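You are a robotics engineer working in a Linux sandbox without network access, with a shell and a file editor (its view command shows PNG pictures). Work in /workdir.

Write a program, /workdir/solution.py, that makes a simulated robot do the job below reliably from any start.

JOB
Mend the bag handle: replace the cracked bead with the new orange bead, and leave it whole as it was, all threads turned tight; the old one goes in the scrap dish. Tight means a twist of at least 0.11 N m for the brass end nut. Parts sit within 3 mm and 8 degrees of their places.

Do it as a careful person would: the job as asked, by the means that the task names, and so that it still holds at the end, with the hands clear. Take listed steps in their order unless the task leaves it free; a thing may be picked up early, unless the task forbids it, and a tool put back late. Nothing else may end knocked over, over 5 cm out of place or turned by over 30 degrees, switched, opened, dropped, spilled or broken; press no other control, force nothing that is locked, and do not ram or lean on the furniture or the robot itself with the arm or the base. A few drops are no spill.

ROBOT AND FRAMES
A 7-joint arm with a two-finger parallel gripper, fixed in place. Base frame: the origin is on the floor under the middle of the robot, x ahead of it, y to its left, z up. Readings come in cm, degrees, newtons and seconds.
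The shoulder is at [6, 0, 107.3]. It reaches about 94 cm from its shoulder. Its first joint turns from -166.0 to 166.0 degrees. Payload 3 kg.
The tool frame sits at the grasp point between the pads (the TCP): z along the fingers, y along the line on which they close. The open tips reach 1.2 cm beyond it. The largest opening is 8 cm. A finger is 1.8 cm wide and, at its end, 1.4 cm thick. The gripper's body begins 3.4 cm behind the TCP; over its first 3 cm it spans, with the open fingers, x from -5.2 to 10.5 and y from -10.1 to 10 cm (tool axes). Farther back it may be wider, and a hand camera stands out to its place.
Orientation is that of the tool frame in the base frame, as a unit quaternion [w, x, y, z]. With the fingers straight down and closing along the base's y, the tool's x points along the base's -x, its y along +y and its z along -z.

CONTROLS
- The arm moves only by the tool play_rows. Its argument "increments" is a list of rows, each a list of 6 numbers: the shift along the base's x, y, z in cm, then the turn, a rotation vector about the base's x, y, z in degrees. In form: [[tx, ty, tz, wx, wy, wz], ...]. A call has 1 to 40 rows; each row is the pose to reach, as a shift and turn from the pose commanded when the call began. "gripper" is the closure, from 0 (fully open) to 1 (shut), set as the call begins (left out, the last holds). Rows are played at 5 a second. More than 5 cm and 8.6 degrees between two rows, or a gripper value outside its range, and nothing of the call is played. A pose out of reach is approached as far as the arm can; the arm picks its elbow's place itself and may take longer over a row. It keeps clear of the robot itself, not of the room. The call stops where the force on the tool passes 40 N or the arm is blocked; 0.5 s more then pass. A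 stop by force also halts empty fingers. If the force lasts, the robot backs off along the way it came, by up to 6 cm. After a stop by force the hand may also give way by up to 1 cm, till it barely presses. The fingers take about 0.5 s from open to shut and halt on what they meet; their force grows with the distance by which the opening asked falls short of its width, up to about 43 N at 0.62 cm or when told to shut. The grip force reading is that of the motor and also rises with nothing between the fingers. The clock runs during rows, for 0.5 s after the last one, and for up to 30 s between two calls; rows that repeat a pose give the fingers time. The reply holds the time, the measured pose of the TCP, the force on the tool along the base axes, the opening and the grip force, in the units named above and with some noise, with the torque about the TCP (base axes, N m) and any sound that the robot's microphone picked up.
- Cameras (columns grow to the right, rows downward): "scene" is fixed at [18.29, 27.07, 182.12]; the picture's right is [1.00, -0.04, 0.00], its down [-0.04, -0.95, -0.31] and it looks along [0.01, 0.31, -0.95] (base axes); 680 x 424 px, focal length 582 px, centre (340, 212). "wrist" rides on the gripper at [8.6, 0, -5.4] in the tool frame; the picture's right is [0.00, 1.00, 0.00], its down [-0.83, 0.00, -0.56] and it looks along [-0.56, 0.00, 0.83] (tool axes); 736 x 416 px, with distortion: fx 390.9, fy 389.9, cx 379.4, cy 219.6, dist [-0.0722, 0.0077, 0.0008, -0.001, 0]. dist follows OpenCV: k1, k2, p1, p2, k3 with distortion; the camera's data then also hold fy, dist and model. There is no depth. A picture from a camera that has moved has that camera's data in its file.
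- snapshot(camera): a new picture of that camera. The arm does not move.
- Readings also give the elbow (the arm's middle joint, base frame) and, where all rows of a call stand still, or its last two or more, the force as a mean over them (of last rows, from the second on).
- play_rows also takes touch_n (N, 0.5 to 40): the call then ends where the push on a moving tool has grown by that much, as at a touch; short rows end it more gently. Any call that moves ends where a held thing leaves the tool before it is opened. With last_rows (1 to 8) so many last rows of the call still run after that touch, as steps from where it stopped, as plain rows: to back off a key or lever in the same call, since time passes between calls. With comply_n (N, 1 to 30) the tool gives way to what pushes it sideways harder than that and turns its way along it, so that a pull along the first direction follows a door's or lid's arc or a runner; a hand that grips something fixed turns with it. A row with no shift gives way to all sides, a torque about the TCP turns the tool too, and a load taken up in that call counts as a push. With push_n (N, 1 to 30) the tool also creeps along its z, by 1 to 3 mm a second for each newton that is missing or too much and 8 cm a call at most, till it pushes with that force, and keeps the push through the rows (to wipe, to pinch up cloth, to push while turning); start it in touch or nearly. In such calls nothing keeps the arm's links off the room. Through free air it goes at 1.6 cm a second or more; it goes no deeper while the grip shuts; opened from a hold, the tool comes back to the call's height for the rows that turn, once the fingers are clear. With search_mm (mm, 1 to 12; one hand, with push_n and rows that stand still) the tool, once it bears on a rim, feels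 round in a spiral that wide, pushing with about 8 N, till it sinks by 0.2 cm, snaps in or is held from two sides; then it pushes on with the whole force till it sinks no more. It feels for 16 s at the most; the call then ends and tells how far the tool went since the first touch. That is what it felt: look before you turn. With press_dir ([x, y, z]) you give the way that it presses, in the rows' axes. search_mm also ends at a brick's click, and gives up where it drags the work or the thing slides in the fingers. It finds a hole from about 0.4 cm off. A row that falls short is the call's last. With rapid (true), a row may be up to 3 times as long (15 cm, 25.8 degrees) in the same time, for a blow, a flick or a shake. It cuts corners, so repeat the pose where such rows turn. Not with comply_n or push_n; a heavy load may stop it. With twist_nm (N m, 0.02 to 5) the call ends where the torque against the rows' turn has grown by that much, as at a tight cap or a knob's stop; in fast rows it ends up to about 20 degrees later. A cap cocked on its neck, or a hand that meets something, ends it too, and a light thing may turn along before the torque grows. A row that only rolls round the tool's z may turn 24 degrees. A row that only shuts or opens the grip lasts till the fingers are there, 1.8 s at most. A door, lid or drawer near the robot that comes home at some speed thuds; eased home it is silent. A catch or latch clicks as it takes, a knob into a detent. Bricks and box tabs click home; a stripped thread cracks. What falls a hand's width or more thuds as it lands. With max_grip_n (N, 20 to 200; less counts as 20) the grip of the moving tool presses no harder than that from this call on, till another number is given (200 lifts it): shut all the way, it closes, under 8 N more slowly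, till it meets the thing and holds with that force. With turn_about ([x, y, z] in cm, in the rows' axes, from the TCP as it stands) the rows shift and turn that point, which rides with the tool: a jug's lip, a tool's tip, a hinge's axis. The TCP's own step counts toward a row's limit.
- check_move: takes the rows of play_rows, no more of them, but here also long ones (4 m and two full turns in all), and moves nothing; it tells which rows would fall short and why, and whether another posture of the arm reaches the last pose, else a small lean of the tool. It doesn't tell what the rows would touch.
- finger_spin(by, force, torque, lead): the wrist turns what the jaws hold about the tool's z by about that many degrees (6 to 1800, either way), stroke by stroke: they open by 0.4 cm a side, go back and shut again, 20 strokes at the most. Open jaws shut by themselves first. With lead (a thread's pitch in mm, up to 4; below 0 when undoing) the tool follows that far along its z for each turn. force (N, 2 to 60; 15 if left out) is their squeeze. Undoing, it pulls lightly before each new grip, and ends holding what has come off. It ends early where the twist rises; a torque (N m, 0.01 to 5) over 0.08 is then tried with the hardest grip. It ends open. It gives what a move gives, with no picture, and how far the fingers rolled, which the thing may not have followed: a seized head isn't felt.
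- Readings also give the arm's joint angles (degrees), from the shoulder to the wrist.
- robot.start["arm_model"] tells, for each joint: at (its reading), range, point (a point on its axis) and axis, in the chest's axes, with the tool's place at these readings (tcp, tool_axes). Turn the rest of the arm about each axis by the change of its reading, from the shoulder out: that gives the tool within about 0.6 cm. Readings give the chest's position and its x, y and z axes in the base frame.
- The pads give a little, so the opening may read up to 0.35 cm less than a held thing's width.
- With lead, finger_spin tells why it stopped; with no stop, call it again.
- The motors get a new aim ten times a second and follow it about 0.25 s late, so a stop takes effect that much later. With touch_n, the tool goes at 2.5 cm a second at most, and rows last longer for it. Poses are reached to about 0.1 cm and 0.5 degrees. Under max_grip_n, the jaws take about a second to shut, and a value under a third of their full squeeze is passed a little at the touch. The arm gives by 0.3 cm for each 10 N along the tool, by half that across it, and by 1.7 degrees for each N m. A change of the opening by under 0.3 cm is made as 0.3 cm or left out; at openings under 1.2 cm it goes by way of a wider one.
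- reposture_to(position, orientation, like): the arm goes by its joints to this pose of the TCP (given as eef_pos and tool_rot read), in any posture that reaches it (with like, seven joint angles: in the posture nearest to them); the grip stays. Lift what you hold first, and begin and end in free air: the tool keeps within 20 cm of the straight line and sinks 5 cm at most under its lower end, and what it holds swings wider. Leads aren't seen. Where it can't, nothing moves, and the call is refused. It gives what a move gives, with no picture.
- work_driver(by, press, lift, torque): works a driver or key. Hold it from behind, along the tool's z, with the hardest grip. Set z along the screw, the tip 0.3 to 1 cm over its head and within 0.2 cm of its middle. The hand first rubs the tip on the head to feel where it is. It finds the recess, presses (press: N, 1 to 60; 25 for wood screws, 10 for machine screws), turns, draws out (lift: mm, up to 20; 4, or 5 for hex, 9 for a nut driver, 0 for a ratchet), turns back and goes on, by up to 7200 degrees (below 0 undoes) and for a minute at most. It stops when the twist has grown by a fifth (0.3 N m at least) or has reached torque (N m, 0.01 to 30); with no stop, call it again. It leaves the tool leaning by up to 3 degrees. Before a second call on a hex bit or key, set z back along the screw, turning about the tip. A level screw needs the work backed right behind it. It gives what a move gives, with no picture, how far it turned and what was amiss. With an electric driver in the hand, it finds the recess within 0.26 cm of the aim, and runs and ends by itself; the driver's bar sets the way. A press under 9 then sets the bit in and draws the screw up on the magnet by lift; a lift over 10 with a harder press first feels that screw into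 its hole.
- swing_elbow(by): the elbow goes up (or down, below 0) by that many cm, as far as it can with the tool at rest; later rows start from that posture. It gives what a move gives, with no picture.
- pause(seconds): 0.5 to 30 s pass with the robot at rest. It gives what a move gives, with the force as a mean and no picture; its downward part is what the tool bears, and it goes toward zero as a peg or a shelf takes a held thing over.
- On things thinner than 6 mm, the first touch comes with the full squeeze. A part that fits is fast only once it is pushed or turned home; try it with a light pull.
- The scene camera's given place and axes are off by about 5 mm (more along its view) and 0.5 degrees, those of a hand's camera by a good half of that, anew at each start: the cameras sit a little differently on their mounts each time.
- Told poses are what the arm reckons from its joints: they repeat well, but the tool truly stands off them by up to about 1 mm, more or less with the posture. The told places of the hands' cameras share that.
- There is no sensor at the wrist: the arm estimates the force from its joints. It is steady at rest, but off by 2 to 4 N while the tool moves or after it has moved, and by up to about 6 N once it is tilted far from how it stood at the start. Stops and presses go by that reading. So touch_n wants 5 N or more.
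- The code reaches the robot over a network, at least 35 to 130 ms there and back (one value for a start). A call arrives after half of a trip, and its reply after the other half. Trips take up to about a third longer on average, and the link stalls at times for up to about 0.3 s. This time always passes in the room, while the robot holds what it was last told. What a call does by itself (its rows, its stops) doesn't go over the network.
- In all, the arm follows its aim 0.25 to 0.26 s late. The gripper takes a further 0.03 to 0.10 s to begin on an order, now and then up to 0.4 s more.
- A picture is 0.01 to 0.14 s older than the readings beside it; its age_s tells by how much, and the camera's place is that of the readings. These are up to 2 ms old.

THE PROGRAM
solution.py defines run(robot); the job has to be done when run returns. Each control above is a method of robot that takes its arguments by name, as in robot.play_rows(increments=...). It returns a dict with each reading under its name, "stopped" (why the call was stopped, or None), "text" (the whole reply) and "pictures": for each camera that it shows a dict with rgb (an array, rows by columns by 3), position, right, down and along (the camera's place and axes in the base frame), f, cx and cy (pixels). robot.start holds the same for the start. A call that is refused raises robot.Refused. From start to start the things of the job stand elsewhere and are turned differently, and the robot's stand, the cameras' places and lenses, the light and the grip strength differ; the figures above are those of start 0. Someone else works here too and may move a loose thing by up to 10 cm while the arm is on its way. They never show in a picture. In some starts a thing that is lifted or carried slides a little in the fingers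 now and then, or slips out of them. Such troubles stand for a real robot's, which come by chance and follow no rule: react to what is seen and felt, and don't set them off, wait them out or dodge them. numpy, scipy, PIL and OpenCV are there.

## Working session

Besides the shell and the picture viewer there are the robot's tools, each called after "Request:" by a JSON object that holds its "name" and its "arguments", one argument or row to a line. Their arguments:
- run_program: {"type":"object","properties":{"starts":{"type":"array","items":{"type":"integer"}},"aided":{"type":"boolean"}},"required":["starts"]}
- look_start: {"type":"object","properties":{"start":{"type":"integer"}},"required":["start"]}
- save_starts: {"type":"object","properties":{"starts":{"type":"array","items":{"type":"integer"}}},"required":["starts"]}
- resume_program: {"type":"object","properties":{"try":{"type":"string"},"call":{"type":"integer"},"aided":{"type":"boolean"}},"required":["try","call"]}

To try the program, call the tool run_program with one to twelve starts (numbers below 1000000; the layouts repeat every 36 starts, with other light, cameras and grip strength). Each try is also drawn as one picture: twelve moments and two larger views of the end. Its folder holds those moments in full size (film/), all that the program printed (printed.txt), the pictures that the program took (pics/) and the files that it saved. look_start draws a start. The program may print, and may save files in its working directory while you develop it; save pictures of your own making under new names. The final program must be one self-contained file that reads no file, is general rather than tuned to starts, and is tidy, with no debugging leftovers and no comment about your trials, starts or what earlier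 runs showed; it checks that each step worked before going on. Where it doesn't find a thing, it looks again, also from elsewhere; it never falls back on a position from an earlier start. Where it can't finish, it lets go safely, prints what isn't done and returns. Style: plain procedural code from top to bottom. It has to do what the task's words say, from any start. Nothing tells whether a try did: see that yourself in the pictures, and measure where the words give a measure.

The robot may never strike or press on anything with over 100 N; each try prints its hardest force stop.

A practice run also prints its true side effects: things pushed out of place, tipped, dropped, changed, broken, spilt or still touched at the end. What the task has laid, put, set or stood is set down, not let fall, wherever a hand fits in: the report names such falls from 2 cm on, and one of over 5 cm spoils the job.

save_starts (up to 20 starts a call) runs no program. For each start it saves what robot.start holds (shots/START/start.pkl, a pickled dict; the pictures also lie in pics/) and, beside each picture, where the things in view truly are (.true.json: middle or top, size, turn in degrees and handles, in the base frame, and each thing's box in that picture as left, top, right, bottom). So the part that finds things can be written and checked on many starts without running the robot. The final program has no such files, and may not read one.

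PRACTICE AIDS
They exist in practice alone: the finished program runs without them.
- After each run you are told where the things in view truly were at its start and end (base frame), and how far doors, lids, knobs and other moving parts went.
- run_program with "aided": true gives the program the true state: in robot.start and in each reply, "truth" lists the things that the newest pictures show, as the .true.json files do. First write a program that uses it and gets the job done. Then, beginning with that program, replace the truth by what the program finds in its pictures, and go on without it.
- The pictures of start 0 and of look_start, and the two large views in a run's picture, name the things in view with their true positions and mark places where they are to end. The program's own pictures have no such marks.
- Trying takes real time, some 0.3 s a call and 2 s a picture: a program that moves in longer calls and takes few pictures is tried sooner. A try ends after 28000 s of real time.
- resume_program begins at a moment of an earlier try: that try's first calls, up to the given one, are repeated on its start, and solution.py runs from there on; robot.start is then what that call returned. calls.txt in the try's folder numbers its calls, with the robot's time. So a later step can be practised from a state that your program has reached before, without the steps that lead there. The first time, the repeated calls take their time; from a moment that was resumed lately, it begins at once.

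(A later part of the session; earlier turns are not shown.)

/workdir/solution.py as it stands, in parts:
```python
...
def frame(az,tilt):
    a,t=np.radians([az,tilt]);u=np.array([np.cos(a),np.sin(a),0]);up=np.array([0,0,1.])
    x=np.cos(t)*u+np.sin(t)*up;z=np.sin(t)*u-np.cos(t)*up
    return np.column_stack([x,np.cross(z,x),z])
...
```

View /workdir/tmp/m.png

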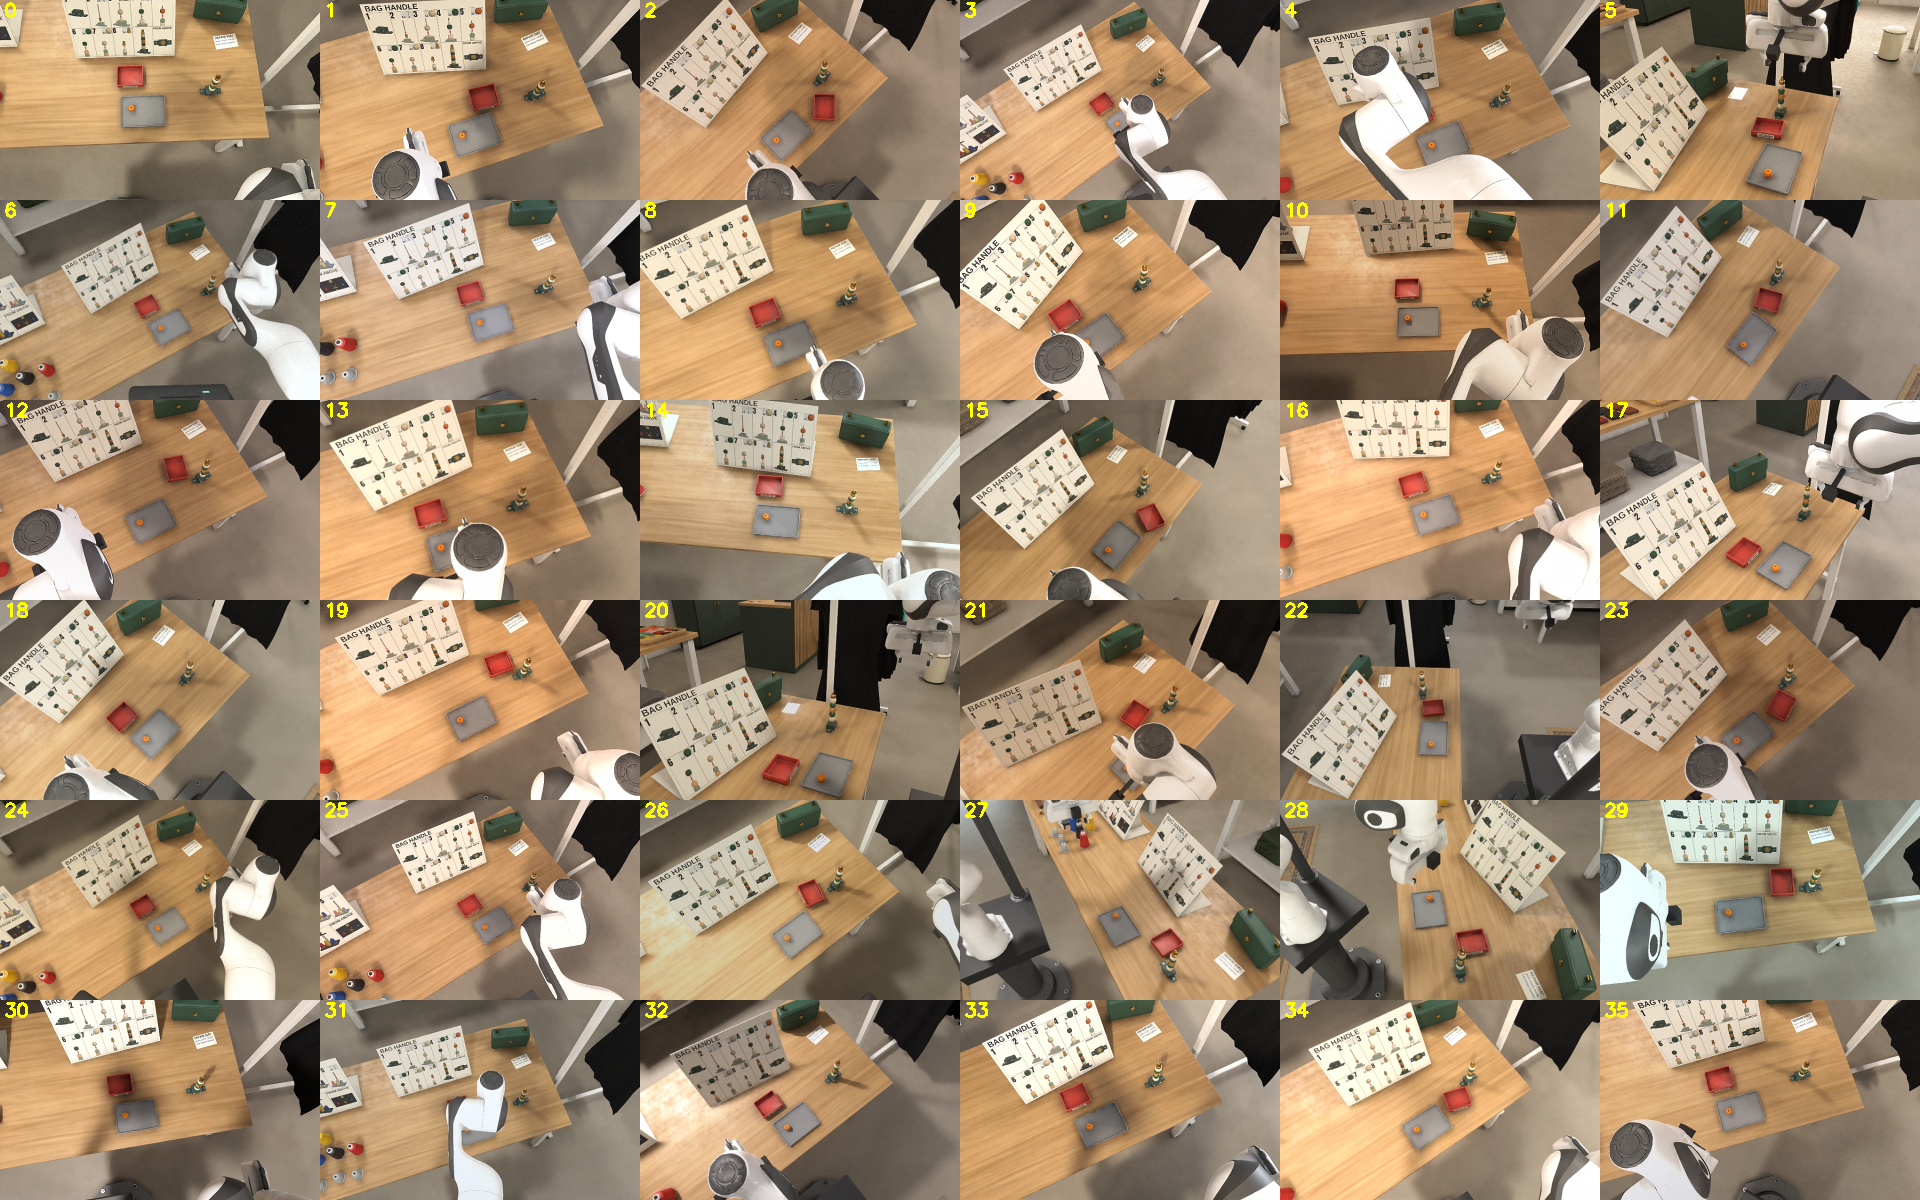

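```bash
cd /workdir; cp dev/p1_head.py dev/p1_head_v0.py; cat > dev/p1_head.py <<'E'
"""Mend the bag handle: swap its cracked bead for the new orange one.

Lengths are in cm and angles in degrees, in the robot's base frame.
"""
import cv2
import numpy as np
from scipy.spatial.transform import Rotation

UP = np.array([0.0, 0.0, 1.0])
SHOULDER = np.array([6.0, 0.0, 107.3])

# The workplace and the parts.
TABLE_Z = 74.0
FLOOR_Z = TABLE_Z + 0.5                  # inside the tray and the dish
BOXES = {"tray": {"size": (18.0, 13.0), "top": TABLE_Z + 1.1, "colour": "grey"},
         "dish": {"size": (10.6, 8.6), "top": TABLE_Z + 2.6, "colour": "red"}}
BEAD_R, BEAD_H, FACE_R, HOLE_R = 1.28, 2.2, 0.895, 0.263
NUT_R, NUT_BODY_H, NUT_H = 1.03, 1.3, 3.3
STACK = ["cream", "green", "cracked", "green", "cream"]
STACK_Z = TABLE_Z + 4.3 + BEAD_H * np.arange(5)
NUT_Z = STACK_Z[-1] + BEAD_H / 2         # the nut's underside when it is tight
ROD_TOP = NUT_Z + 0.9
PITCH_MM = 0.8
TIGHT_NM = 0.17                          # comfortably over the 0.11 asked for

# How the hand works.
CARRY_Z = ROD_TOP + 3.5                  # a held part clears the bare rod
SEARCH_Z = TABLE_Z + 31                  # the hand clears the leaflet
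BEAD_GRASP = np.array([-0.3, 0.0, 0.6])  # a held bead's middle, in the tool frame
NUT_GRASP = np.array([0.0, 0.0, 1.45])   # the held nut's underside
LEAN = 45                                # lets the rod pass the palm and shows the bead's hole

# Colours as (log red/green, log green/blue) less the table's: middle, spread.
COLOURS = {
    "wood": ((0.0, 0.0), (0.08, 0.13)),
    "grey": ((-0.21, -0.34), (0.09, 0.11)),
    "red": ((0.65, -0.22), (0.28, 0.22)),
    "green": ((-0.75, -0.2), (0.36, 0.25)),
    "cream": ((-0.16, -0.16), (0.1, 0.12)),
    "orange": ((0.32, 0.9), (0.25, 0.45)),
    "cracked": ((0.18, 0.3), (0.17, 0.28)),
    "nut": ((0.03, 0.6), (0.17, 0.42)),
}


class Setback(Exception):
    """A step did not work."""


# ---------------------------------------------------------------- geometry

def turn(vector):
    """The rotation matrix of a rotation vector."""
    return Rotation.from_rotvec(vector, degrees=True).as_matrix()


def turn_vector(matrix):
    return Rotation.from_matrix(matrix).as_rotvec(degrees=True)


def tipping(axis, target):
    """The smallest rotation that takes one unit vector to another."""
    pivot = np.cross(axis, target)
    sine = np.linalg.norm(pivot)
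    return turn(pivot / (sine + 1e-12) * np.degrees(np.arctan2(sine, axis @ target)))


def heading(angle):
    return np.array([np.cos(np.radians(angle)), np.sin(np.radians(angle)), 0.0])


def bearing(place):
    """The direction from the shoulder to a place."""
    return np.degrees(np.arctan2(place[1] - SHOULDER[1], place[0] - SHOULDER[0]))


def at_height(place, z):
    return np.array([place[0], place[1], z], float)


def apart(a, b):
    return np.hypot(a[0] - b[0], a[1] - b[1])


def rings(profile, count=48):
    """Points on a turned body, from (radius, height) pairs."""
    a = np.linspace(0, 2 * np.pi, count, endpoint=False)
    return np.vstack([np.c_[r * np.cos(a), r * np.sin(a), np.full(count, h)] for r, h in profile])


def grid(middle, reach, step):
    """A square of places on the table, indexed by y and then x."""
    ticks = np.arange(-round(reach / step), round(reach / step) + 1) * step
    x, y = np.meshgrid(middle[0] + ticks, middle[1] + ticks)
    return np.dstack([x, y, np.full_like(x, TABLE_Z)])


def outside_box(name, place, angle, points):
    """How far points lie outside the rim of the tray or dish; below 0 inside it."""
    local = (points - place) @ turn(UP * angle)
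    return (np.abs(local[..., :2]) - np.array(BOXES[name]["size"]) / 2).max(axis=-1)


# ---------------------------------------------------------------- pictures

def table_tone(tone):
    """The table's tone in a picture: of the common wood-like colours, the richest."""
    sample = tone[::3, ::3].reshape(-1, 3)
    counts, red, green = np.histogram2d(*sample[:, :2].T, [np.arange(-0.1, 0.6, 0.02),
                                                          np.arange(-0.1, 0.9, 0.02)])
    counts = cv2.GaussianBlur(counts, (0, 0), 1)
    common = (counts == cv2.dilate(counts, np.ones((5, 5)))) & (counts > len(sample) / 600)
    peaks = [(red[i] + 0.01, green[j] + 0.01) for i, j in zip(*np.nonzero(common))]
    peaks = [(a, b) for a, b in peaks if 0.12 < a < 0.42 and 0.24 < b < 0.62]
    if not peaks:
        return np.array([0.26, 0.39, 5.0])
    near = (np.abs(sample[:, :2] - max(peaks, key=sum)) < (0.05, 0.08)).all(axis=1)
    return np.median(sample[near], axis=0)


def develop(raw, table=None):
    """A picture with its camera as a matrix and its colours relative to the table's."""
    rgb = np.asarray(raw["rgb"], np.float32)
    log = np.log(cv2.GaussianBlur(rgb, (0, 0), 0.8) + 8)
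    tone = np.dstack([log[..., 0] - log[..., 1], log[..., 1] - log[..., 2], log[..., 1]])
    table = table_tone(tone) if table is None else table
    return {"rgb": rgb, "tone": (tone - table).astype(np.float32), "table": table,
            "place": np.array(raw["position"], float),
            "axes": np.array([raw["right"], raw["down"], raw["along"]], float),
            "focal": np.array([raw["f"], raw.get("fy", raw["f"])]),
            "centre": np.array([raw["cx"], raw["cy"]]),
            "dist": np.array(raw.get("dist", np.zeros(5)), float),
            "hidden": np.zeros(rgb.shape[:2], np.float32)}


def remounted(pic, mount):
    """The picture with its camera shifted and turned in its own axes."""
    return dict(pic, place=pic["place"] + mount[:3] @ pic["axes"],
                axes=turn(mount[3:]) @ pic["axes"])


def project(pic, points):
    """The pixels of points; those far outside the view land outside the picture."""
    c = (points - pic["place"]) @ pic["axes"].T
    depth = np.maximum(c[..., 2], 0.1)
    x, y = np.clip(c[..., 0] / depth, -1.5, 1.5), np.clip(c[..., 1] / depth, -1.5, 1.5)
    k1, k2, p1, p2, k3 = pic["dist"]
    r2 = x * x + y * y
    bulge = 1 + r2 * (k1 + r2 * (k2 + r2 * k3))
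    u = x * bulge + 2 * p1 * x * y + p2 * (r2 + 2 * x * x)
    v = y * bulge + 2 * p2 * x * y + p1 * (r2 + 2 * y * y)
    return np.stack([u, v], axis=-1) * pic["focal"] + pic["centre"]


def masked(pic, points):
    """The picture without what a convex body covers."""
    hull = cv2.convexHull(np.round(project(pic, points)).astype(np.int32))
    return dict(pic, hidden=cv2.fillConvexPoly(pic["hidden"].copy(), hull, 1.0))


def read(image, pixels, outside=0.0):
    """An image's values at a table of pixels."""
    return cv2.remap(image, pixels.astype(np.float32), None, cv2.INTER_LINEAR,
                     borderMode=cv2.BORDER_CONSTANT, borderValue=(outside,) * 3)


def likeness(pic, colour):
    """How well each pixel has a colour, from 0 to 1."""
    middle, spread = COLOURS[colour]
    off = (pic["tone"][..., :2] - np.float32(middle)) / np.float32(spread)
    return (1 - pic["hidden"]) / (1 + (off ** 2).sum(axis=2) ** 2)


# ---------------------------------------------------------------- finding things roughly

def spot_handle(pic, middle, reach):
    """Where the beads' colours stand one above the other: (place, score)."""
    places = grid(middle, reach, min(0.3, reach / 30))
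    toward = (pic["place"] - places) * (1, 1, 0)
    toward /= np.linalg.norm(toward, axis=2, keepdims=True) + 1e-6
    across = np.cross(toward, UP)
    maps = {colour: likeness(pic, colour) for colour in set(STACK)}

    def seen(colour, z, shift):
        return read(maps[colour], project(pic, places + shift + UP * (z - TABLE_Z)))

    score = sum(np.sqrt(seen(colour, z, 1.1 * toward)) for colour, z in zip(STACK, STACK_Z))
    score += sum(seen("green", TABLE_Z + 2.5, 1.3 * (toward + side * across)) for side in (-1, 1))
    for side in (-1, 1):
        score -= sum(seen("green", z, 2.2 * side * across) for z in STACK_Z[[2, 4]])
    wood = read(likeness(pic, "wood"), project(pic, places))
    size = int(14 / (places[0, 1, 0] - places[0, 0, 0]))
    score = score / 7 * np.minimum(1, 3 * cv2.blur(wood, (size, size)))
    best = np.unravel_index(score.argmax(), score.shape)
    return places[best], score[best]


def match_box(pic, name, middle, reach, step, angles):
    """The best place and turn for the tray or dish among those given: (place, turn, score)."""
    box = BOXES[name]
    margin = np.hypot(*box["size"]) / 2 + 2
    places = grid(middle, reach + margin, step)
    low, high = project(pic, places), project(pic, places + UP * (box["top"] - TABLE_Z))
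    like, wood = likeness(pic, box["colour"]), likeness(pic, "wood")
    inside = np.minimum(read(like, low), read(like, high))
    around = np.maximum(read(wood, low), read(wood, high))
    offsets = grid((0, 0), margin, step)
    far = np.linalg.norm(places[..., :2] - middle[:2], axis=2) > reach
    best = (middle, 0.0, -np.inf)
    for angle in angles:
        out = outside_box(name, 0, angle, offsets).astype(np.float32)
        core, body, halo = (np.clip(0.5 - (out - grown) / step, 0, 1) for grown in (-1.5, 0, 1.5))
        rim, ring = body - core, halo - body
        kernel = (rim / rim.sum() + body / body.sum()) / 2 - ring / ring.sum()
        score = cv2.filter2D(inside - around, -1, kernel, borderType=cv2.BORDER_CONSTANT) / 2
        score[far] = -1
        peak = np.unravel_index(score.argmax(), score.shape)
        if score[peak] > best[2]:
            best = (places[peak], angle, score[peak])
    return best


def spot_box(pic, name, middle, reach):
    """Find the tray or the dish: (place, turn, score)."""
    place, angle, _ = match_box(pic, name, middle, reach, 0.6, range(0, 180, 10))
    return match_box(pic, name, place, 1.5, 0.2, angle + np.arange(-8, 9, 2))


def spot_parts(pic, colour, middle, reach):
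    """The places of bead-sized patches of a colour, the clearest first."""
    step = 0.2
    places = grid(middle, reach + 2.6, step) + UP * 1.5
    like = read(likeness(pic, colour), project(pic, places))
    radius = np.linalg.norm(grid((0, 0), 2.6, step)[..., :2], axis=2)
    disc, ring = np.clip(1.5 - radius, 0, 0.5), (radius > 1.8) & (radius < 2.6)
    score = cv2.filter2D(like, -1, disc / disc.sum() - ring / ring.sum())
    peaks = (score == cv2.dilate(score, np.ones((13, 13)))) & (score > 0.15)
    peaks &= np.linalg.norm(places[..., :2] - middle[:2], axis=2) < reach
    return list(places[peaks][np.argsort(-score[peaks])])


# ---------------------------------------------------------------- measuring outlines

# A shape is a list of convex outlines, front to back: a "solid" shows an edge and
# hides what is behind it, a "rim" only shows an edge and a "cover" only hides.
DIRECTIONS = rings([(1.0, 0.0)], 32)[:, :2]
BEAD_BODY = rings([(BEAD_R - (BEAD_R - FACE_R) * abs(t) ** 2.1, t * BEAD_H / 2)
                   for t in np.linspace(-1, 1, 15)])
BEAD = [(rings([(HOLE_R, BEAD_H / 2)]), "rim"), (rings([(FACE_R, BEAD_H / 2)]), "rim"),
        (BEAD_BODY, "solid")]
NUT_BODY = rings([(NUT_R, 0.0), (NUT_R, NUT_BODY_H - 0.2), (NUT_R - 0.2, NUT_BODY_H)])
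NUT_TAB = rings([(0.8, NUT_BODY_H), (0.8, NUT_H - 0.8), (0.55, NUT_H - 0.2), (0.1, NUT_H)])
NUT = [(NUT_TAB, "cover"), (NUT_BODY, "solid")]


def posed(shape, place, axis=UP):
    return [(points @ tipping(UP, axis).T + place, kind) for points, kind in shape]


def stack_shape(place, count, nut=False):
    """The lowest beads of the handle, and its nut."""
    shape = [(points + UP * NUT_Z, "cover") for points, _ in NUT if nut]
    shape += [(BEAD_BODY + UP * z, "solid") for z in STACK_Z[:count][::-1]]
    return posed(shape, place - UP * TABLE_Z)


def find_edges(pic, pixels, normals, reach):
    """How far along their normals the edges near these pixels lie, and how sharp they are."""
    steps = np.arange(-reach - 1.5, reach + 1.75, 0.5)
    line = pixels[:, None] + steps[:, None] * normals[:, None]
    along = normals[:, None, ::-1] * (1, -1)
    colour = sum(read(pic["rgb"], line + k * along) for k in (-1, 0, 1)) / 3
    slope = np.linalg.norm(colour[:, 4:] - colour[:, :-4], axis=2)
    steps = steps[2:-2]
    peak = (slope[:, 1:-1] >= slope[:, :-2]) & (slope[:, 1:-1] > slope[:, 2:])
    merit = np.sqrt(slope[:, 1:-1]) * peak * np.exp(-0.5 * (steps[1:-1] / reach) ** 2)
    rows, best = np.arange(len(pixels)), merit.argmax(axis=1) + 1
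    before, here, after = (slope[rows, best + k] for k in (-1, 0, 1))
    fine = 0.25 * (after - before) / np.maximum(2 * here - before - after, 1e-3)
    return steps[best] + np.clip(fine, -0.5, 0.5), here * (merit.max(axis=1) > 0)


def stations(pixels):
    """Evenly spaced marks round the hull of some pixels: (corner pairs, shares, normals)."""
    hull = cv2.convexHull(pixels.astype(np.float32), returnPoints=False)[:, 0]
    pairs = np.c_[hull, np.roll(hull, -1)]
    sides = pixels[pairs[:, 1]] - pixels[pairs[:, 0]]
    lengths = np.linalg.norm(sides, axis=1) + 1e-9
    ends = np.cumsum(lengths)
    marks = np.linspace(0, ends[-1], int(np.clip(ends[-1] / 3, 12, 80)), endpoint=False)
    side = np.searchsorted(ends, marks)
    rest = (ends[side] - marks) / lengths[side]
    return pairs[side], np.c_[rest, 1 - rest], sides[side, ::-1] * (1, -1) / lengths[side, None]


def mark_pixels(pic, points, pairs, shares):
    return (project(pic, points[pairs]) * shares[..., None]).sum(axis=1)


def trace(views, reach):
    """Match the visible parts of outlines with edges.

    A view is a picture and a shape. Gives each outline's marks, and for all
    the marks together the offsets of their edges and the weights.
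    """
    marks, offsets, weights = [], [[0.0]], [[0.0]]
    for pic, shape in views:
        covers = []
        for points, kind in shape:
            pairs, shares, normals = stations(project(pic, points))
            pixels = mark_pixels(pic, points, pairs, shares)
            keep = read(pic["hidden"], pixels[None], 1.0)[0] < 0.5
            keep &= ((pixels > 5) & (pixels < np.array(pic["hidden"].shape[::-1]) - 6)).all(axis=1)
            keep &= kind != "cover"
            for cover in covers:
                keep &= (pixels @ DIRECTIONS.T - cover).max(axis=1) > 2
            if kind != "rim":
                covers.append((pixels @ DIRECTIONS.T).max(axis=0))
            marks.append((pairs[keep], shares[keep], normals[keep]))
            if keep.any():
                offset, sharp = find_edges(pic, pixels[keep], normals[keep], reach)
                offsets.append(offset)
                weights.append(sharp ** 2 / (sharp ** 2 + 15 ** 2))
    return marks, np.concatenate(offsets), np.concatenate(weights)


def along_normals(views, marks):
    outlines = [(pic, points) for pic, shape in views for points, _ in shape]
    return np.concatenate([[0.0]] + [(mark_pixels(pic, points, pairs, shares) * normals).sum(axis=1)
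                                     for (pic, points), (pairs, shares, normals)
                                     in zip(outlines, marks)])


def fit(model, start, prior, spread, reaches=(6, 4, 3, 2, 2)):
    """Adjust a model's numbers till its outlines lie on edges: (numbers, share that does)."""
    x, spread = np.array(start, float), np.array(spread, float)
    for reach in reaches:
        views = model(x)
        marks, offsets, weights = trace(views, reach)
        here = along_normals(views, marks)
        slopes = np.column_stack([along_normals(model(x + 0.01 * step), marks) - here
                                  for step in np.diag(spread)]) / 0.01
        step = np.zeros(len(x))
        for _ in range(8):
            miss = offsets - slopes @ step
            pull = slopes.T * weights / (1 + (miss / (0.35 * reach)) ** 2) ** 2
            step = np.linalg.solve(pull @ slopes + np.eye(len(x)),
                                   pull @ offsets + (prior - x) / spread)
        x += step * spread
    return x, (weights * (np.abs(miss) < 1)).sum() / max(len(miss), 30)


def settle(model, prior, spread, scatter):
    """The best fit from the prior and from places round it; the first two numbers are x and y."""
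    shifts = np.zeros((7, len(prior)))
    shifts[1:, :2] = rings([(scatter, 0)], 6)[:, :2]
    return max((fit(model, prior + shift, prior, spread) for shift in shifts), key=lambda f: f[1])


def measure_stack(pic, place, count, nut=False, scatter=0.15):
    """Where the handle stands in one picture: (place, share of its outline seen)."""
    x, share = settle(lambda x: [(pic, stack_shape(at_height(x, place[2]), count, nut))],
                      place[:2], [1, 1], scatter)
    return at_height(x, place[2]), share


def measure_part(pic, shape, place, axis, spread):
    """Where a part is and how it leans: (place, axis, share of its outline seen).

    The spread tells how far off the guess may be: sideways, in height and in degrees.
    """
    def leaning(x):
        return tipping(UP, axis) @ turn([x[3], x[4], 0]) @ UP

    x, share = settle(lambda x: [(pic, posed(shape, x[:3], leaning(x)))], np.r_[place, 0, 0],
                      np.array(spread)[[0, 0, 1, 2, 2]], 0.25)
    return x[:3], leaning(x), share


def calibrate(pics, place):
    """From several views of the whole handle: (its place, the camera's mount, share seen)."""
    def model(x):
        return [(remounted(pic, x[3:]), stack_shape(x[:3], 5, nut=True)) for pic in pics]

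    prior = np.r_[at_height(place, TABLE_Z), np.zeros(6)]
    x, share = fit(model, prior, prior, [1, 1, 0.03, 0.3, 0.3, 0.3, 0.4, 0.4, 0.4],
                   (12, 10, 8, 6, 4, 3, 2, 2))
    return x[:3], x[3:], share
E
cat > dev/p2_motion.py <<'E'


# ---------------------------------------------------------------- the hand

def upward(lean):
    """The upward direction in the frame of a tool that leans toward its camera's side."""
    return np.array([np.sin(np.radians(lean)), 0.0, -np.cos(np.radians(lean))])


def tool_axes(place, swing, up):
    """The tool's axes with its direction `up` upright and its camera `swing` degrees
    round from the outward direction at a place."""
    ahead = heading(bearing(place) + swing)
    return np.column_stack([ahead, np.cross(ahead, UP), -UP]) @ tipping(up, -UP)


def facing(axes, near):
    """The direction of the camera's side of the tool, within half a turn of an angle."""
    return near + (np.degrees(np.arctan2(axes[0, 1], -axes[1, 1])) - near + 180) % 360 - 180


def finger_points(gap, side):
    return np.array([(x, side * (gap / 2 + y), z) for x in (-0.95, 0.0, 0.95)
                     for z, thick in ((1.2, 1.45), (0.0, 1.7), (-1.5, 2.5), (-3.4, 3.4))
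                     for y in (0.0, thick / 2, thick)])


def hand_points(gap):
    """Points on the underside of the hand, in the tool frame."""
    body = [(x, y, z) for x, z in ((-3.2, -5.6), (-2, -3.4), (0, -3.4), (2, -3.4), (3.2, -5.6))
            for y in np.linspace(-10, 10, 21)]
    bracket = [(x, y, z) for x, z in ((-5.4, -6.5), (-5.4, -4.6), (-4.3, -4.6), (-3.2, -4.6))
               for y in np.linspace(-2.5, 2.5, 6)]
    camera = [(x, y, z) for x, z in ((7.5, -3.8), (9, -3.8), (10.5, -4.5), (10.5, -8))
              for y in np.linspace(-3, 3, 5)]
    return np.vstack([finger_points(gap, -1), finger_points(gap, 1), body, bracket, camera])


def note(hand, reply):
    """Keep the readings of a reply, and tell why the call was stopped."""
    w, x, y, z = reply["tool_rot"]
    hand.update(place=np.array(reply["eef_pos"], float), gap=reply["finger_gap"],
                axes=Rotation.from_quat([x, y, z, w]).as_matrix(), roll=reply["joint angles"][6])
    return reply["stopped"]


def path(hand, place, axes, pace):
    """Rows along a line to a pose, rolling the way round that the last joint allows."""
    roll = (facing(axes, bearing(place) - 135)
            - facing(hand["axes"], bearing(hand["place"]) - 180 - hand["roll"]))
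    lean = turn_vector(turn(-roll * UP) @ axes @ hand["axes"].T)
    shift = place - hand["place"]
    count = 1 + int(max(np.linalg.norm(shift) / pace, (abs(roll) + np.linalg.norm(lean)) / 8))
    return [[*(s * shift), *turn_vector(turn(s * roll * UP) @ turn(s * lean))]
            for s in np.arange(1, count + 1) / count]


def move(hand, place, axes=None, pace=3.0, **options):
    """Move the tool along a line. Tells whether it got there without being stopped."""
    axes = hand["axes"] if axes is None else axes
    rows = path(hand, place, axes, pace)
    for rest in range(len(rows) // 20, -1, -1):
        rows = path(hand, place, axes, pace)
        rows = rows[:18] if rest else rows[:39] + rows[:39][-1:]
        stopped = note(hand, hand["robot"].play_rows(increments=rows, **options))
        if hand["held"] and hand["gap"] < 1.2:
            raise Setback("the part slipped out of the fingers")
        if stopped and "touch_n" in options:
            return False
        if stopped:
            raise Setback(f"the arm was stopped: {stopped}")
    return True


def rise(hand, z=CARRY_Z):
    if hand["place"][2] < z - 0.5:
        move(hand, at_height(hand["place"], z), pace=2.0)


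def travel(hand, place, axes):
    """Go to a pose by way of the free air over the table."""
    height = max(place[2], CARRY_Z)
    rise(hand, CARRY_Z)
    move(hand, at_height(place, height), axes)
    if height > place[2]:
        move(hand, place, axes, pace=2.0)


def set_gap(hand, gap):
    """Open the fingers to a width."""
    hand["held"] = None
    note(hand, hand["robot"].play_rows(increments=[[0] * 6] * 2, gripper=1 - gap / 8))


def grip(hand, name, place):
    """Shut the fingers on a part that stands upright at a place."""
    note(hand, hand["robot"].play_rows(increments=[[0] * 6] * 3, gripper=1.0, max_grip_n=25))
    width = 2 * (NUT_R if name == "nut" else BEAD_R)
    if not width - 0.5 < hand["gap"] < width + 0.2:
        raise Setback(f"the fingers missed the {name} part")
    hold(hand, name, place, UP)


def hold(hand, name, place, axis):
    """Note how a part sits in the hand."""
    hand["held"] = {"name": name, "at": (place - hand["place"]) @ hand["axes"],
                    "axis": axis @ hand["axes"]}


def shape_of(name):
    return NUT if name == "nut" else BEAD


def held_shape(hand):
    held = hand["held"]
    return posed(shape_of(held["name"]), hand["place"] + hand["axes"] @ held["at"],
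                 hand["axes"] @ held["axis"])


def look(hand):
    """A picture from the hand's camera, without the fingers."""
    raw = hand["robot"].snapshot(camera="wrist")["pictures"]["wrist"]
    pic = remounted(develop(raw, hand["table"]), hand["mount"])
    for side in (-1, 1):
        pic = masked(pic, finger_points(hand["gap"], side) @ hand["axes"].T + hand["place"])
    return pic


def look_scene(hand):
    return develop(hand["robot"].snapshot(camera="scene")["pictures"]["scene"])


def look_at(hand, place, axes, z):
    """Take a picture, from a height, that has a place on the table near its middle."""
    camera, ray = axes @ (8.6, 0.0, -5.4), axes @ (-0.56, 0.0, 0.83)
    travel(hand, place + ray * (z + camera[2] - place[2]) / ray[2] - camera, axes)
    return look(hand)


def in_reach(hand, place, axes):
    rows = path(hand, at_height(place, CARRY_Z), axes, 5.0)
    rows = rows[::-8][::-1] + [[*(place - hand["place"]), *rows[-1][3:]]]
    return "fall short" not in hand["robot"].check_move(increments=rows)["text"]
E
cat > dev/p3_job.py <<'E'


# ---------------------------------------------------------------- keeping track of things

def work_swing(place):
    """How far round from the outward direction a leaning hand has most play in its joints."""
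    return -40 if apart(place, SHOULDER) > 77 else -50


def find_handle(hand, site):
    """Find the handle, and from views all round it the camera's true mount."""
    for swing in (0, 35, -35, 70):
        if swing:
            aside = at_height(SHOULDER + 45 * heading(bearing(hand["place"]) + swing), SEARCH_Z + 6)
            move(hand, aside, tool_axes(aside, -180, upward(0)))
        rough, score = spot_handle(look_scene(hand), SHOULDER, 90)
        if score < 0.4:
            continue
        pics = [look_at(hand, at_height(rough, STACK_Z[0]), tool_axes(rough, -180, upward(0)),
                        SEARCH_Z)]
        hand["table"] = pics[0]["table"]
        rough, score = spot_handle(pics[0], rough, 8)
        if score > 0.4:
            break
    else:
        raise Setback("the handle was not found")
    rough, _ = measure_stack(pics[0], rough, 5, nut=True, scatter=0.5)
    for swing, lean, back, z in ((-270, 0, 3, 6), (-100, 0, 3, 6), (-50, LEAN, 7, 8),
                                 (-70, 30, 0, 5), (-180, 0, 2, 5)):
        axes = tool_axes(rough, swing, upward(lean))
        travel(hand, at_height(rough - back * heading(bearing(rough)), ROD_TOP + z + 1), axes)
        pics.append(look(hand))
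    place, mount, share = calibrate(pics, rough)
    if share < 0.5:
        raise Setback("the handle could not be measured")
    site["handle"], hand["mount"] = place, mount


def ground(site, place):
    """The height of what a loose part at this place stands on."""
    boxed = any(outside_box(name, *site[name], place) < 0 for name in BOXES if name in site)
    return FLOOR_Z if boxed else TABLE_Z


def bare(hand, site, pic):
    """The picture without the handle and without what the hand holds."""
    pic = masked(pic, rings([(1.7, 0), (1.7, ROD_TOP - TABLE_Z)]) + site["handle"])
    pic = masked(pic, rings([(3.8, 0), (3.8, 1), (2.2, 3.4)]) + site["handle"])
    if hand["held"]:
        points = np.vstack([points for points, _ in held_shape(hand)])
        pic = masked(pic, 1.25 * points - 0.25 * points.mean(axis=0))
    return pic


def see_part(site, pic, name, middle, reach):
    """Where a loose part stands upright in a picture, or None."""
    others = [place for other, place in site["loose"].items() if other != name]
    for spot in spot_parts(pic, name, middle, reach)[:4]:
        if any(apart(spot, other) < 1.5 for other in others):
            continue
        guess = at_height(spot, ground(site, spot) + (0 if name == "nut" else BEAD_H / 2))
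        place, _, share = measure_part(pic, shape_of(name), guess, UP, (1, 0.02, 0.1))
        if share > 0.5:
            return place
    return None


def take_stock(hand, site, pic, middle):
    """Note the places of the things that a picture shows, and name them."""
    pic, seen = bare(hand, site, pic), set()
    for name in BOXES:
        place, angle, score = spot_box(pic, name, middle, 30)
        if score > 0.45:
            site[name] = (place, angle)
            seen.add(name)
    for name, last in list(site["loose"].items()):
        place = see_part(site, pic, name, last, 2)
        if place is not None:
            site["loose"][name] = place
            seen.add(name)
    return seen


def search_places(site):
    """Places from over which the whole of the work area can be seen."""
    ahead = bearing(site["handle"])
    distance = np.clip(apart(site["handle"], SHOULDER) - 8, 50, 68)
    return [at_height(SHOULDER + distance * heading(ahead + off), TABLE_Z)
            for off in (25, 0, 50, -25)]


def view_axes(hand, place):
    """An orientation to look from that keeps a held part upright."""
    if hand["held"] and hand["held"]["name"] == "nut":
        return tool_axes(place, -180, upward(0))
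    return tool_axes(place, work_swing(place), upward(LEAN))


def find_box(hand, site, name):
    """Look down on the tray or the dish and note where it stands. Gives the picture."""
    if name not in site:
        place, angle, score = spot_box(look_scene(hand), name, site["handle"], 55)
        if score > 0.42:
            site[name] = (place, angle)
    for search in [None] * (name in site) + search_places(site):
        if search is not None:
            pic = look_at(hand, search, view_axes(hand, search), SEARCH_Z)
            if name not in take_stock(hand, site, pic, search):
                continue
        place = site[name][0]
        pic = look_at(hand, place, view_axes(hand, place), CARRY_Z + 2)
        if name in take_stock(hand, site, pic, place):
            return pic
    raise Setback(f"the {name} was not found")


def find_part(hand, site, name):
    """Look for a loose part, first where it should be, and give its place."""
    middle = site["loose"].get(name, site["tray"][0])
    for place, z in [(middle, CARRY_Z + 2)] + [(place, SEARCH_Z) for place in search_places(site)]:
        pic = look_at(hand, place, view_axes(hand, place), z)
        if name in take_stock(hand, site, pic, place):
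            return site["loose"][name]
        found = see_part(site, bare(hand, site, pic), name, place, 25)
        if found is not None:
            site["loose"][name] = found
            return found
    raise Setback(f"the {name} part was not found")


def sight_held(hand, pic):
    """Measure how the held part sits between the fingers."""
    held = hand["held"]
    spread = (0.2, 0.2, 3) if held["name"] == "nut" else (0.3, 0.3, 8)
    place, axis, share = measure_part(pic, shape_of(held["name"]),
                                      hand["place"] + hand["axes"] @ held["at"],
                                      hand["axes"] @ held["axis"], spread)
    if share < 0.35:
        raise Setback("the held part could not be made out")
    hold(hand, held["name"], place, axis)


# ---------------------------------------------------------------- picking and placing

def obstacles(site, but=None):
    """What stands on the table, as rows of posts: x, y, radius, top."""
    posts = [(*site["handle"][:2], 1.4, ROD_TOP), (*site["handle"][:2], 4.0, TABLE_Z + 3.4)]
    for name, place in site["loose"].items():
        if name != but:
            posts.append((*place[:2], BEAD_R, FLOOR_Z + (NUT_H if name == "nut" else BEAD_H)))
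    for name, box in BOXES.items():
        if name in site:
            cells = grid(site[name][0], 12, 0.3)
            rim = cells[np.abs(outside_box(name, *site[name], cells) + 0.25) < 0.16]
            posts += [(x, y, 0.3, box["top"]) for x, y, _ in rim]
    return np.array(posts)


def tall_things(site, pic):
    """Posts for whatever is not bare table beyond the dish, such as the leaflet."""
    middle = site["dish"][0]
    cells = grid(middle, 18, 0.6)
    pixels = project(pic, cells)
    strange = (read(likeness(pic, "wood") + pic["hidden"], pixels, 1.0) < 0.2)
    strange &= (cells - middle) @ heading(bearing(middle)) > -3
    strange &= np.linalg.norm(cells - site["handle"], axis=2) > 5
    for name in BOXES:
        strange &= outside_box(name, *site[name], cells) > 1.5
    strange = cv2.morphologyEx(strange.astype(np.uint8), cv2.MORPH_OPEN, np.ones((5, 5)))
    edge = strange > cv2.erode(strange, np.ones((3, 3)))
    return np.array([(x, y, 0.3, SEARCH_Z) for x, y, _ in cells[edge]]).reshape(-1, 4)


def roomiest(hand, poses, gap, posts):
    """Of tool poses in order of liking, the first that is in reach and clear of the posts."""
    def clearance(pose):
        points = hand_points(gap) @ pose[1].T + pose[0]
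        beside = np.linalg.norm(points[:, None, :2] - posts[:, :2], axis=2) - posts[:, 2]
        return min(np.maximum(beside, points[:, 2:] - posts[:, 3]).min(), 0.6)

    for place, axes in sorted(poses, key=clearance, reverse=True)[:20]:
        if in_reach(hand, place, axes):
            return place, axes
    raise Setback("the place is out of reach")


def swings(name, place):
    """The ways round that the hand may face at a part, in order of liking."""
    if name == "nut":
        return [-180, -150, -210, -120, -240]
    return [work_swing(place) + off for off in (0, -15, 15, -30, 30, -45, -60)]


def opening(name):
    return 2.9 if name == "nut" else 3.4


def pick_up(hand, site, name):
    """Take a loose part, looking at it again from just above."""
    grasp = NUT_GRASP if name == "nut" else BEAD_GRASP
    set_gap(hand, opening(name))
    place = find_part(hand, site, name)
    turns = [tool_axes(place, swing, upward(lean))
             for lean in ((0,) if name == "nut" else (LEAN, LEAN - 6)) for swing in swings(name, place)]
    target, axes = roomiest(hand, [(place - axes @ grasp, axes) for axes in turns],
                            opening(name), obstacles(site, but=name))
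    travel(hand, target + 4.5 * UP, axes)
    place = see_part(site, bare(hand, site, look(hand)), name, place, 1.5)
    if place is None:
        raise Setback(f"the {name} part is no longer where it was")
    target = place - axes @ grasp
    move(hand, target + 2.6 * UP, axes, pace=1.0)
    if not move(hand, target, axes, pace=0.6, touch_n=9) and hand["place"][2] > target[2] + 0.25:
        raise Setback(f"the fingers met something beside the {name} part")
    grip(hand, name, place)
    del site["loose"][name]
    rise(hand)


def set_down(hand, site, spots, ups, posts):
    """Stand the held part on the roomiest of some spots and let go of it."""
    held = hand["held"]
    name = held["name"]
    body = posed(shape_of(name), held["at"], held["axis"])[-1][0]
    turns = [tool_axes(spots[0], swing, up) for up in ups for swing in swings(name, spots[0])]
    poses = [(at_height(spot - axes @ held["at"], ground(site, spot) - (body @ axes[2]).min()), axes)
             for spot in spots for axes in turns]
    target, axes = roomiest(hand, poses, opening(name), posts)
    travel(hand, target + 2.8 * UP, axes)
    move(hand, target - 0.15 * UP, axes, pace=0.6, touch_n=8)
    if hand["place"][2] > target[2] + 0.7:
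        raise Setback(f"something is in the way of the {name} part")
    site["loose"][name] = hand["place"] + hand["axes"] @ held["at"]
    set_gap(hand, opening(name))
    move(hand, target + 4.5 * UP, axes, pace=1.0)


def park(hand, site):
    """Stand the held part in the tray, well apart from the others."""
    pic = find_box(hand, site, "tray")
    sight_held(hand, pic)
    middle, angle = site["tray"]
    spots = [middle + turn(UP * angle) @ (x, y, 0) for x in (-5, 0, 5) for y in (-2.4, 2.4)]
    ahead = heading(bearing(middle) + work_swing(middle))
    spots.sort(key=lambda spot: -spot @ ahead)
    spots.sort(key=lambda spot: -min([4.5] + [apart(spot, p) for p in site["loose"].values()]))
    set_down(hand, site, spots[:2], [hand["held"]["axis"]], obstacles(site))


def scrap(hand, site):
    """Lay the held bead in the dish."""
    pic = find_box(hand, site, "dish")
    sight_held(hand, pic)
    middle = site["dish"][0]
    posts = np.vstack([obstacles(site), tall_things(site, bare(hand, site, pic))])
    set_down(hand, site, [middle], [hand["held"]["axis"], upward(33), upward(22)], posts)


# ---------------------------------------------------------------- work on the rod

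def sight_rod(hand, site, up):
    """Take a picture from just behind the rod, leaning as for a bead."""
    handle = site["handle"]
    axes = tool_axes(handle, work_swing(handle), up)
    behind = heading(bearing(handle) + work_swing(handle))
    travel(hand, at_height(handle - 3.4 * behind, CARRY_Z), axes)
    return look(hand)


def top_is_green(pic, site, level):
    ring = rings([(1.05, 0.7)]) + at_height(site["handle"], STACK_Z[level])
    return np.median(read(pic["tone"], project(pic, ring)[None])[0, :, 0]) < -0.42


def is_on_rod(pic, site, level):
    """Whether the bead of a level is on the rod: green and other beads take turns."""
    return top_is_green(pic, site, level) == (STACK[level] == "green")


def rod_place(pic, site, count):
    """Where the rod stands, as the arm reckons in its present posture."""
    place, share = measure_stack(pic, site["handle"], count)
    if share < 0.4 or apart(place, site["handle"]) > 0.5:
        raise Setback("the beads on the rod could not be made out")
    return place


def pull_off(hand, site, level):
    """Lift the top bead off the rod."""
    set_gap(hand, 4.0)
    pic = sight_rod(hand, site, upward(LEAN))
    if not is_on_rod(pic, site, level):
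        return False
    place = at_height(rod_place(pic, site, level + 1), STACK_Z[level])
    axes = tool_axes(place, work_swing(place), upward(LEAN))
    target = place - axes @ BEAD_GRASP
    move(hand, at_height(target, CARRY_Z), axes, pace=1.5)
    move(hand, target + 1.5 * UP, axes, pace=1.5)
    move(hand, target, axes, pace=0.6)
    grip(hand, STACK[level], place)
    move(hand, at_height(hand["place"], CARRY_Z), pace=0.7)
    return True


def thread(hand, site, level):
    """Lower the held bead over the rod and down onto the one below."""
    pic = sight_rod(hand, site, hand["held"]["axis"])
    sight_held(hand, pic)
    rod = rod_place(bare_of_held(hand, pic), site, level)
    axes = tool_axes(rod, work_swing(rod), hand["held"]["axis"])
    offset = axes @ hand["held"]["at"]
    tip = at_height(rod, ROD_TOP + BEAD_H / 2) - offset
    for height in (1.6, 0.9, 0.3):
        move(hand, tip + height * UP, axes, pace=1.0)
    move(hand, tip - 1.2 * UP, axes, pace=0.25, touch_n=7)
    if hand["place"][2] > tip[2] - 0.9:
        move(hand, tip + 1.6 * UP, axes, pace=0.6)
        raise Setback("the bead did not go over the rod")
    seat = at_height(rod, STACK_Z[level]) - offset
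    move(hand, at_height(hand["place"], seat[2] - 0.05), pace=0.4, touch_n=12)
    set_gap(hand, 4.0)
    rise(hand)


def bare_of_held(hand, pic):
    points = np.vstack([points for points, _ in held_shape(hand)])
    return masked(pic, 1.1 * points - 0.1 * points.mean(axis=0))


def spin(hand, **options):
    reply = hand["robot"].finger_spin(**options)
    note(hand, reply)
    return reply


def unscrew(hand, site):
    """Turn the nut off the rod and keep hold of it."""
    place = at_height(site["handle"], NUT_Z)
    axes = tool_axes(place, -180, upward(0))
    target = place - axes @ NUT_GRASP
    set_gap(hand, 3.4)
    travel(hand, target + 4 * UP, axes)
    move(hand, target + 1.5 * UP, axes, pace=1.0)
    move(hand, target, axes, pace=0.6)
    for _ in range(6):
        reply = spin(hand, by=-1800, lead=-PITCH_MM, force=15)
        if "come off" in (reply["stopped"] or ""):
            break
    else:
        raise Setback("the nut did not come off")
    grip(hand, "nut", hand["place"] + hand["axes"] @ NUT_GRASP)
    move(hand, at_height(hand["place"], CARRY_Z), pace=0.6)
    note(hand, hand["robot"].swing_elbow(by=20))


def screw_on(hand, site):
    """Set the held nut on the rod and turn it tight."""
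    handle = site["handle"]
    travel(hand, at_height(handle, CARRY_Z), tool_axes(handle, -180, upward(0)))
    sight_held(hand, look(hand))
    axes = tool_axes(handle, -180, upward(0))
    tip = at_height(handle, ROD_TOP) - axes @ hand["held"]["at"]
    for height in (1.0, 0.3):
        move(hand, tip + height * UP, axes, pace=0.6)
    move(hand, tip - 0.6 * UP, axes, pace=0.1, touch_n=6)
    look(hand)
    hand["held"] = None
    note(hand, hand["robot"].play_rows(increments=[[0] * 6], max_grip_n=200))
    for _ in range(5):
        reply = spin(hand, by=1800, lead=PITCH_MM, force=15, torque=TIGHT_NM)
        look(hand)
        if reply["stopped"]:
            break
    set_gap(hand, 4.0)
    rise(hand, CARRY_Z + 1)
    look(hand)


def run(robot):
    hand = {"robot": robot, "held": None, "mount": np.zeros(6), "table": None}
    site = {"loose": {}}
    note(hand, robot.start)
    find_handle(hand, site)
    find_box(hand, site, "tray")
    find_part(hand, site, "orange")
    unscrew(hand, site)
    park(hand, site)
    for level in (4, 3):
        pull_off(hand, site, level)
        park(hand, site)
    pull_off(hand, site, 2)
    scrap(hand, site)
    for level, name in ((2, "orange"), (3, "green"), (4, "cream")):
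        pick_up(hand, site, name)
        thread(hand, site, level)
    pick_up(hand, site, "nut")
    screw_on(hand, site)
E
cat > dev/p4_debug.py <<'E'


# ================================================================ DEV LOGGING (not in the final program)
import pickle as _pk, time as _tm, traceback as _tb
np.set_printoptions(precision=2, suppress=True, linewidth=220)
_D = {"n": 0, "pic": 0, "depth": 0, "state": {}}
def _p(*a): print("  " * _D["depth"] + " ".join(str(x) for x in a))
def _short(v):
    if isinstance(v, dict): return "{}" if "robot" in v or "loose" in v or "rgb" in v else str(v)
    if isinstance(v, (list, tuple)):
        if len(v) and isinstance(v[0], tuple) and len(v[0]) == 2 and isinstance(v[0][1], str): return "shape"
        return "[" + ", ".join(_short(x) for x in v[:6]) + "]"
    if isinstance(v, np.ndarray): return str(v) if v.size < 8 else ("R(%.0f,%.1f)" % (facing(v, 0), np.degrees(np.arccos(np.clip(-v[2, 2], -1, 1)))) if v.shape == (3, 3) else "arr%s" % (v.shape,))
    if isinstance(v, (float, np.floating)): return "%.2f" % v
    return str(v)
def _wrap(name, enter):
    if name not in globals(): return
    f = globals()[name]
    def g(*a, **k):
        args = " ".join(s for s in (_short(x) for x in a) if s != "{}")
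        if enter: _p(">", name, args, k or ""); _D["depth"] += 1
        try: r = f(*a, **k)
        except Setback as e:
            if enter: _p("SETBACK", name, e)
            raise
        finally:
            if enter: _D["depth"] -= 1
        if not enter or r is not None: _p("=", name, args if not enter else "", "->", _short(r))
        if name in ("sight_held", "grip") and a[0]["held"]: _p("  held", a[0]["held"]["at"], "axis lean %.1f side %.1f" % (np.degrees(np.arctan2(a[0]["held"]["axis"][0], -a[0]["held"]["axis"][2])), np.degrees(np.arcsin(a[0]["held"]["axis"][1]))))
        if name == "calibrate": _pk.dump({"handle": r[0], "mount": r[1], "table": a[0][0]["table"]}, open("cal.pkl", "wb"))
        return r
    globals()[name] = g
for _n in "find_handle find_box find_part pick_up park scrap set_down pull_off thread unscrew screw_on sight_held stand_up let_go fetch check_work roomiest nut_is_on".split(): _wrap(_n, True)
for _n in "spot_handle spot_box spot_parts measure_stack measure_part calibrate take_stock is_on_rod grip tall_things nut_height".split(): _wrap(_n, False)
class _Proxy:
    def __init__(s, r): s._r = r; s.start = r.start; s.Refused = r.Refused
    def __getattr__(s, name):
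        f = getattr(s._r, name)
        def g(**k):
            r = f(**k); _D["n"] += 1
            skip = ('time_s', 'eef_pos', 'tool_rot', 'wrist_', 'finger_gap', 'gripper_force', 'joint angles', 'elbow:', 'chest')
            ex = ' | '.join(l for l in r['text'].split('\n') if not l.startswith(skip))
            o = {a: b for a, b in k.items() if a != "increments"}
            if name == "snapshot":
                _p("#%d snap %s" % (_D["n"], k["camera"]), [(t["name"][:7], t.get("centre", t.get("top")), t.get("tilt")) for t in r.get("truth", [])] or "")
                h = _D.get("hand")
                if h: _D["state"][_D["n"]] = {a: h[a] for a in ("place", "axes", "gap", "held", "mount", "table")}, _pk.loads(_pk.dumps(_D.get("site")))
            elif name == "check_move": _p("#%d check" % _D["n"], ex[:90])
            else: _p("#%d %s" % (_D["n"], name[:6]), len(k.get("increments", [])) or "", o or "", "t%.0f" % r["time_s"], np.array(r["eef_pos"]), "F", np.round(r["wrist_force"], 1), "gap", r["finger_gap"], "q", np.round(r["joint angles"]).astype(int), ("STOP " + str(r["stopped"])) if r["stopped"] else "", ex[:400])
            return r
        return g
_note, _fh = note, find_handle
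def note(hand, reply):
    _D["hand"] = hand
    return _note(hand, reply)
def find_handle(hand, site):
    _D["site"] = site
    return _fh(hand, site)
_run = run
def run(robot):
    try: _run(_Proxy(robot))
    except Exception: print(_tb.format_exc())
    finally: _pk.dump(_D["state"], open("state.pkl", "wb"))
E
cat > mk.sh <<'E'
#!/bin/sh
# mk.sh [clean]: build solution.py
cd /workdir
if [ "$1" = clean ]; then cat dev/p1_head.py dev/p2_motion.py dev/p3_job.py > solution.py; else cat dev/p1_head.py dev/p2_motion.py dev/p3_job.py dev/p4_debug.py > solution.py; fi
python3 -c "import solution" && wc -l solution.py
E
chmod +x mk.sh; ./mk.sh
cat > tmp/tv.py <<'E'
import sys,time;sys.path.insert(0,'.');sys.path.insert(0,'tmp')
import json,cv2,numpy as np
exec(open('dev/p1_head.py').read()+open('dev/p2_motion.py').read())
np.set_printoptions(precision=3,suppress=True,linewidth=200)
def load(run,n):
    d=json.load(open(f'runs/{run}/pics/{n:03d}_wrist.json'));d['rgb']=cv2.imread(f'runs/{run}/pics/{n:03d}_wrist.png')[...,::-1];return develop(d)
pics=[load('004_start0',n) for n in (4,6,8,15,18)]+[load('005_start0',n) for n in (4,12)]
t=time.time();r,s=spot_handle(pics[0],np.array([41,64,74.]),8);print(r,s);r,s=measure_stack(pics[0],r,5,True,.5);print(r,s,time.time()-t)
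P,M,s=calibrate(pics,r);print(P,M,s,time.time()-t)
L=[]
for run,n,gap,name in (('008_start0',47,2.4,'cream'),('008_start0',107,2.4,'orange'),('008_start0',116,2.3,'orange'),('007_start0',30,1.9,'nut'),('008_start0',97,4,None),('004_start0',4,8,None)):
    p0=load(run,n);p=remounted(p0,M)
    C=np.array([[0,1,0],[-.83,0,-.56],[-.56,0,.83]]);C/=np.linalg.norm(C,axis=1)[:,None]
    A=p0['axes'].T@C;T=p0['place']-A@[8.6,0,-5.4]
    for side in(-1,1):p=masked(p,finger_points(gap,side)@A.T+T)
    im=p['rgb'][...,::-1].astype(np.uint8).copy()
    cv2.drawContours(im,cv2.findContours(p['hidden'].astype(np.uint8),0,1)[0],-1,(0,255,0),1)
    if name:
        sh=NUT if name=='nut' else BEAD;g=NUT_GRASP+[0,0,.3] if name=='nut' else BEAD_GRASP
        t=time.time();pl,ax,s=measure_part(p,sh,T+A@g,UP,(.3,.3,8));print(name,(pl-T)@A,ax,s,time.time()-t)
        for pts,k in posed(sh,pl,ax):
            a,b,c=stations(project(p,pts))
            for u,nn in zip(mark_pixels(p,pts,a,b),c): im[int(round(min(u[1],415))),int(round(u[0]))]=(255,0,255)
    L.append(cv2.resize(im[256:,200:560] if gap<5 else im[256:,60:420],None,fx=2.5,fy=2.5,interpolation=cv2.INTER_NEAREST))
cv2.imwrite('tmp/c.png',np.vstack([np.hstack(L[i:i+2]) for i in (0,2,4)]))
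E
python3 tmp/tv.py
```

```text
991 solution.py
[40.2   65.067 74.   ] 0.6061068
[40.274 65.046 74.   ] 0.916342247616161 0.19261932373046875
[40.323 65.037 73.974] [ 0.099  0.075 -0.183 -0.198  0.164 -0.029] 0.9252035933789633 0.650301456451416
cream [-0.469  0.001  0.67 ] [-0.009 -0.001  1.   ] 0.8183711726155322 0.10012674331665039
orange [-0.283  0.235  0.686] [0.099 0.089 0.991] 0.25129036559502926 0.10586380958557129
orange [-0.344 -0.001  0.782] [0.06  0.024 0.998] 0.8567399104988134 0.09975433349609375
nut [-0.025 -0.003  1.909] [0.    0.025 1.   ] 0.9411796581360602 0.06402468681335449
```

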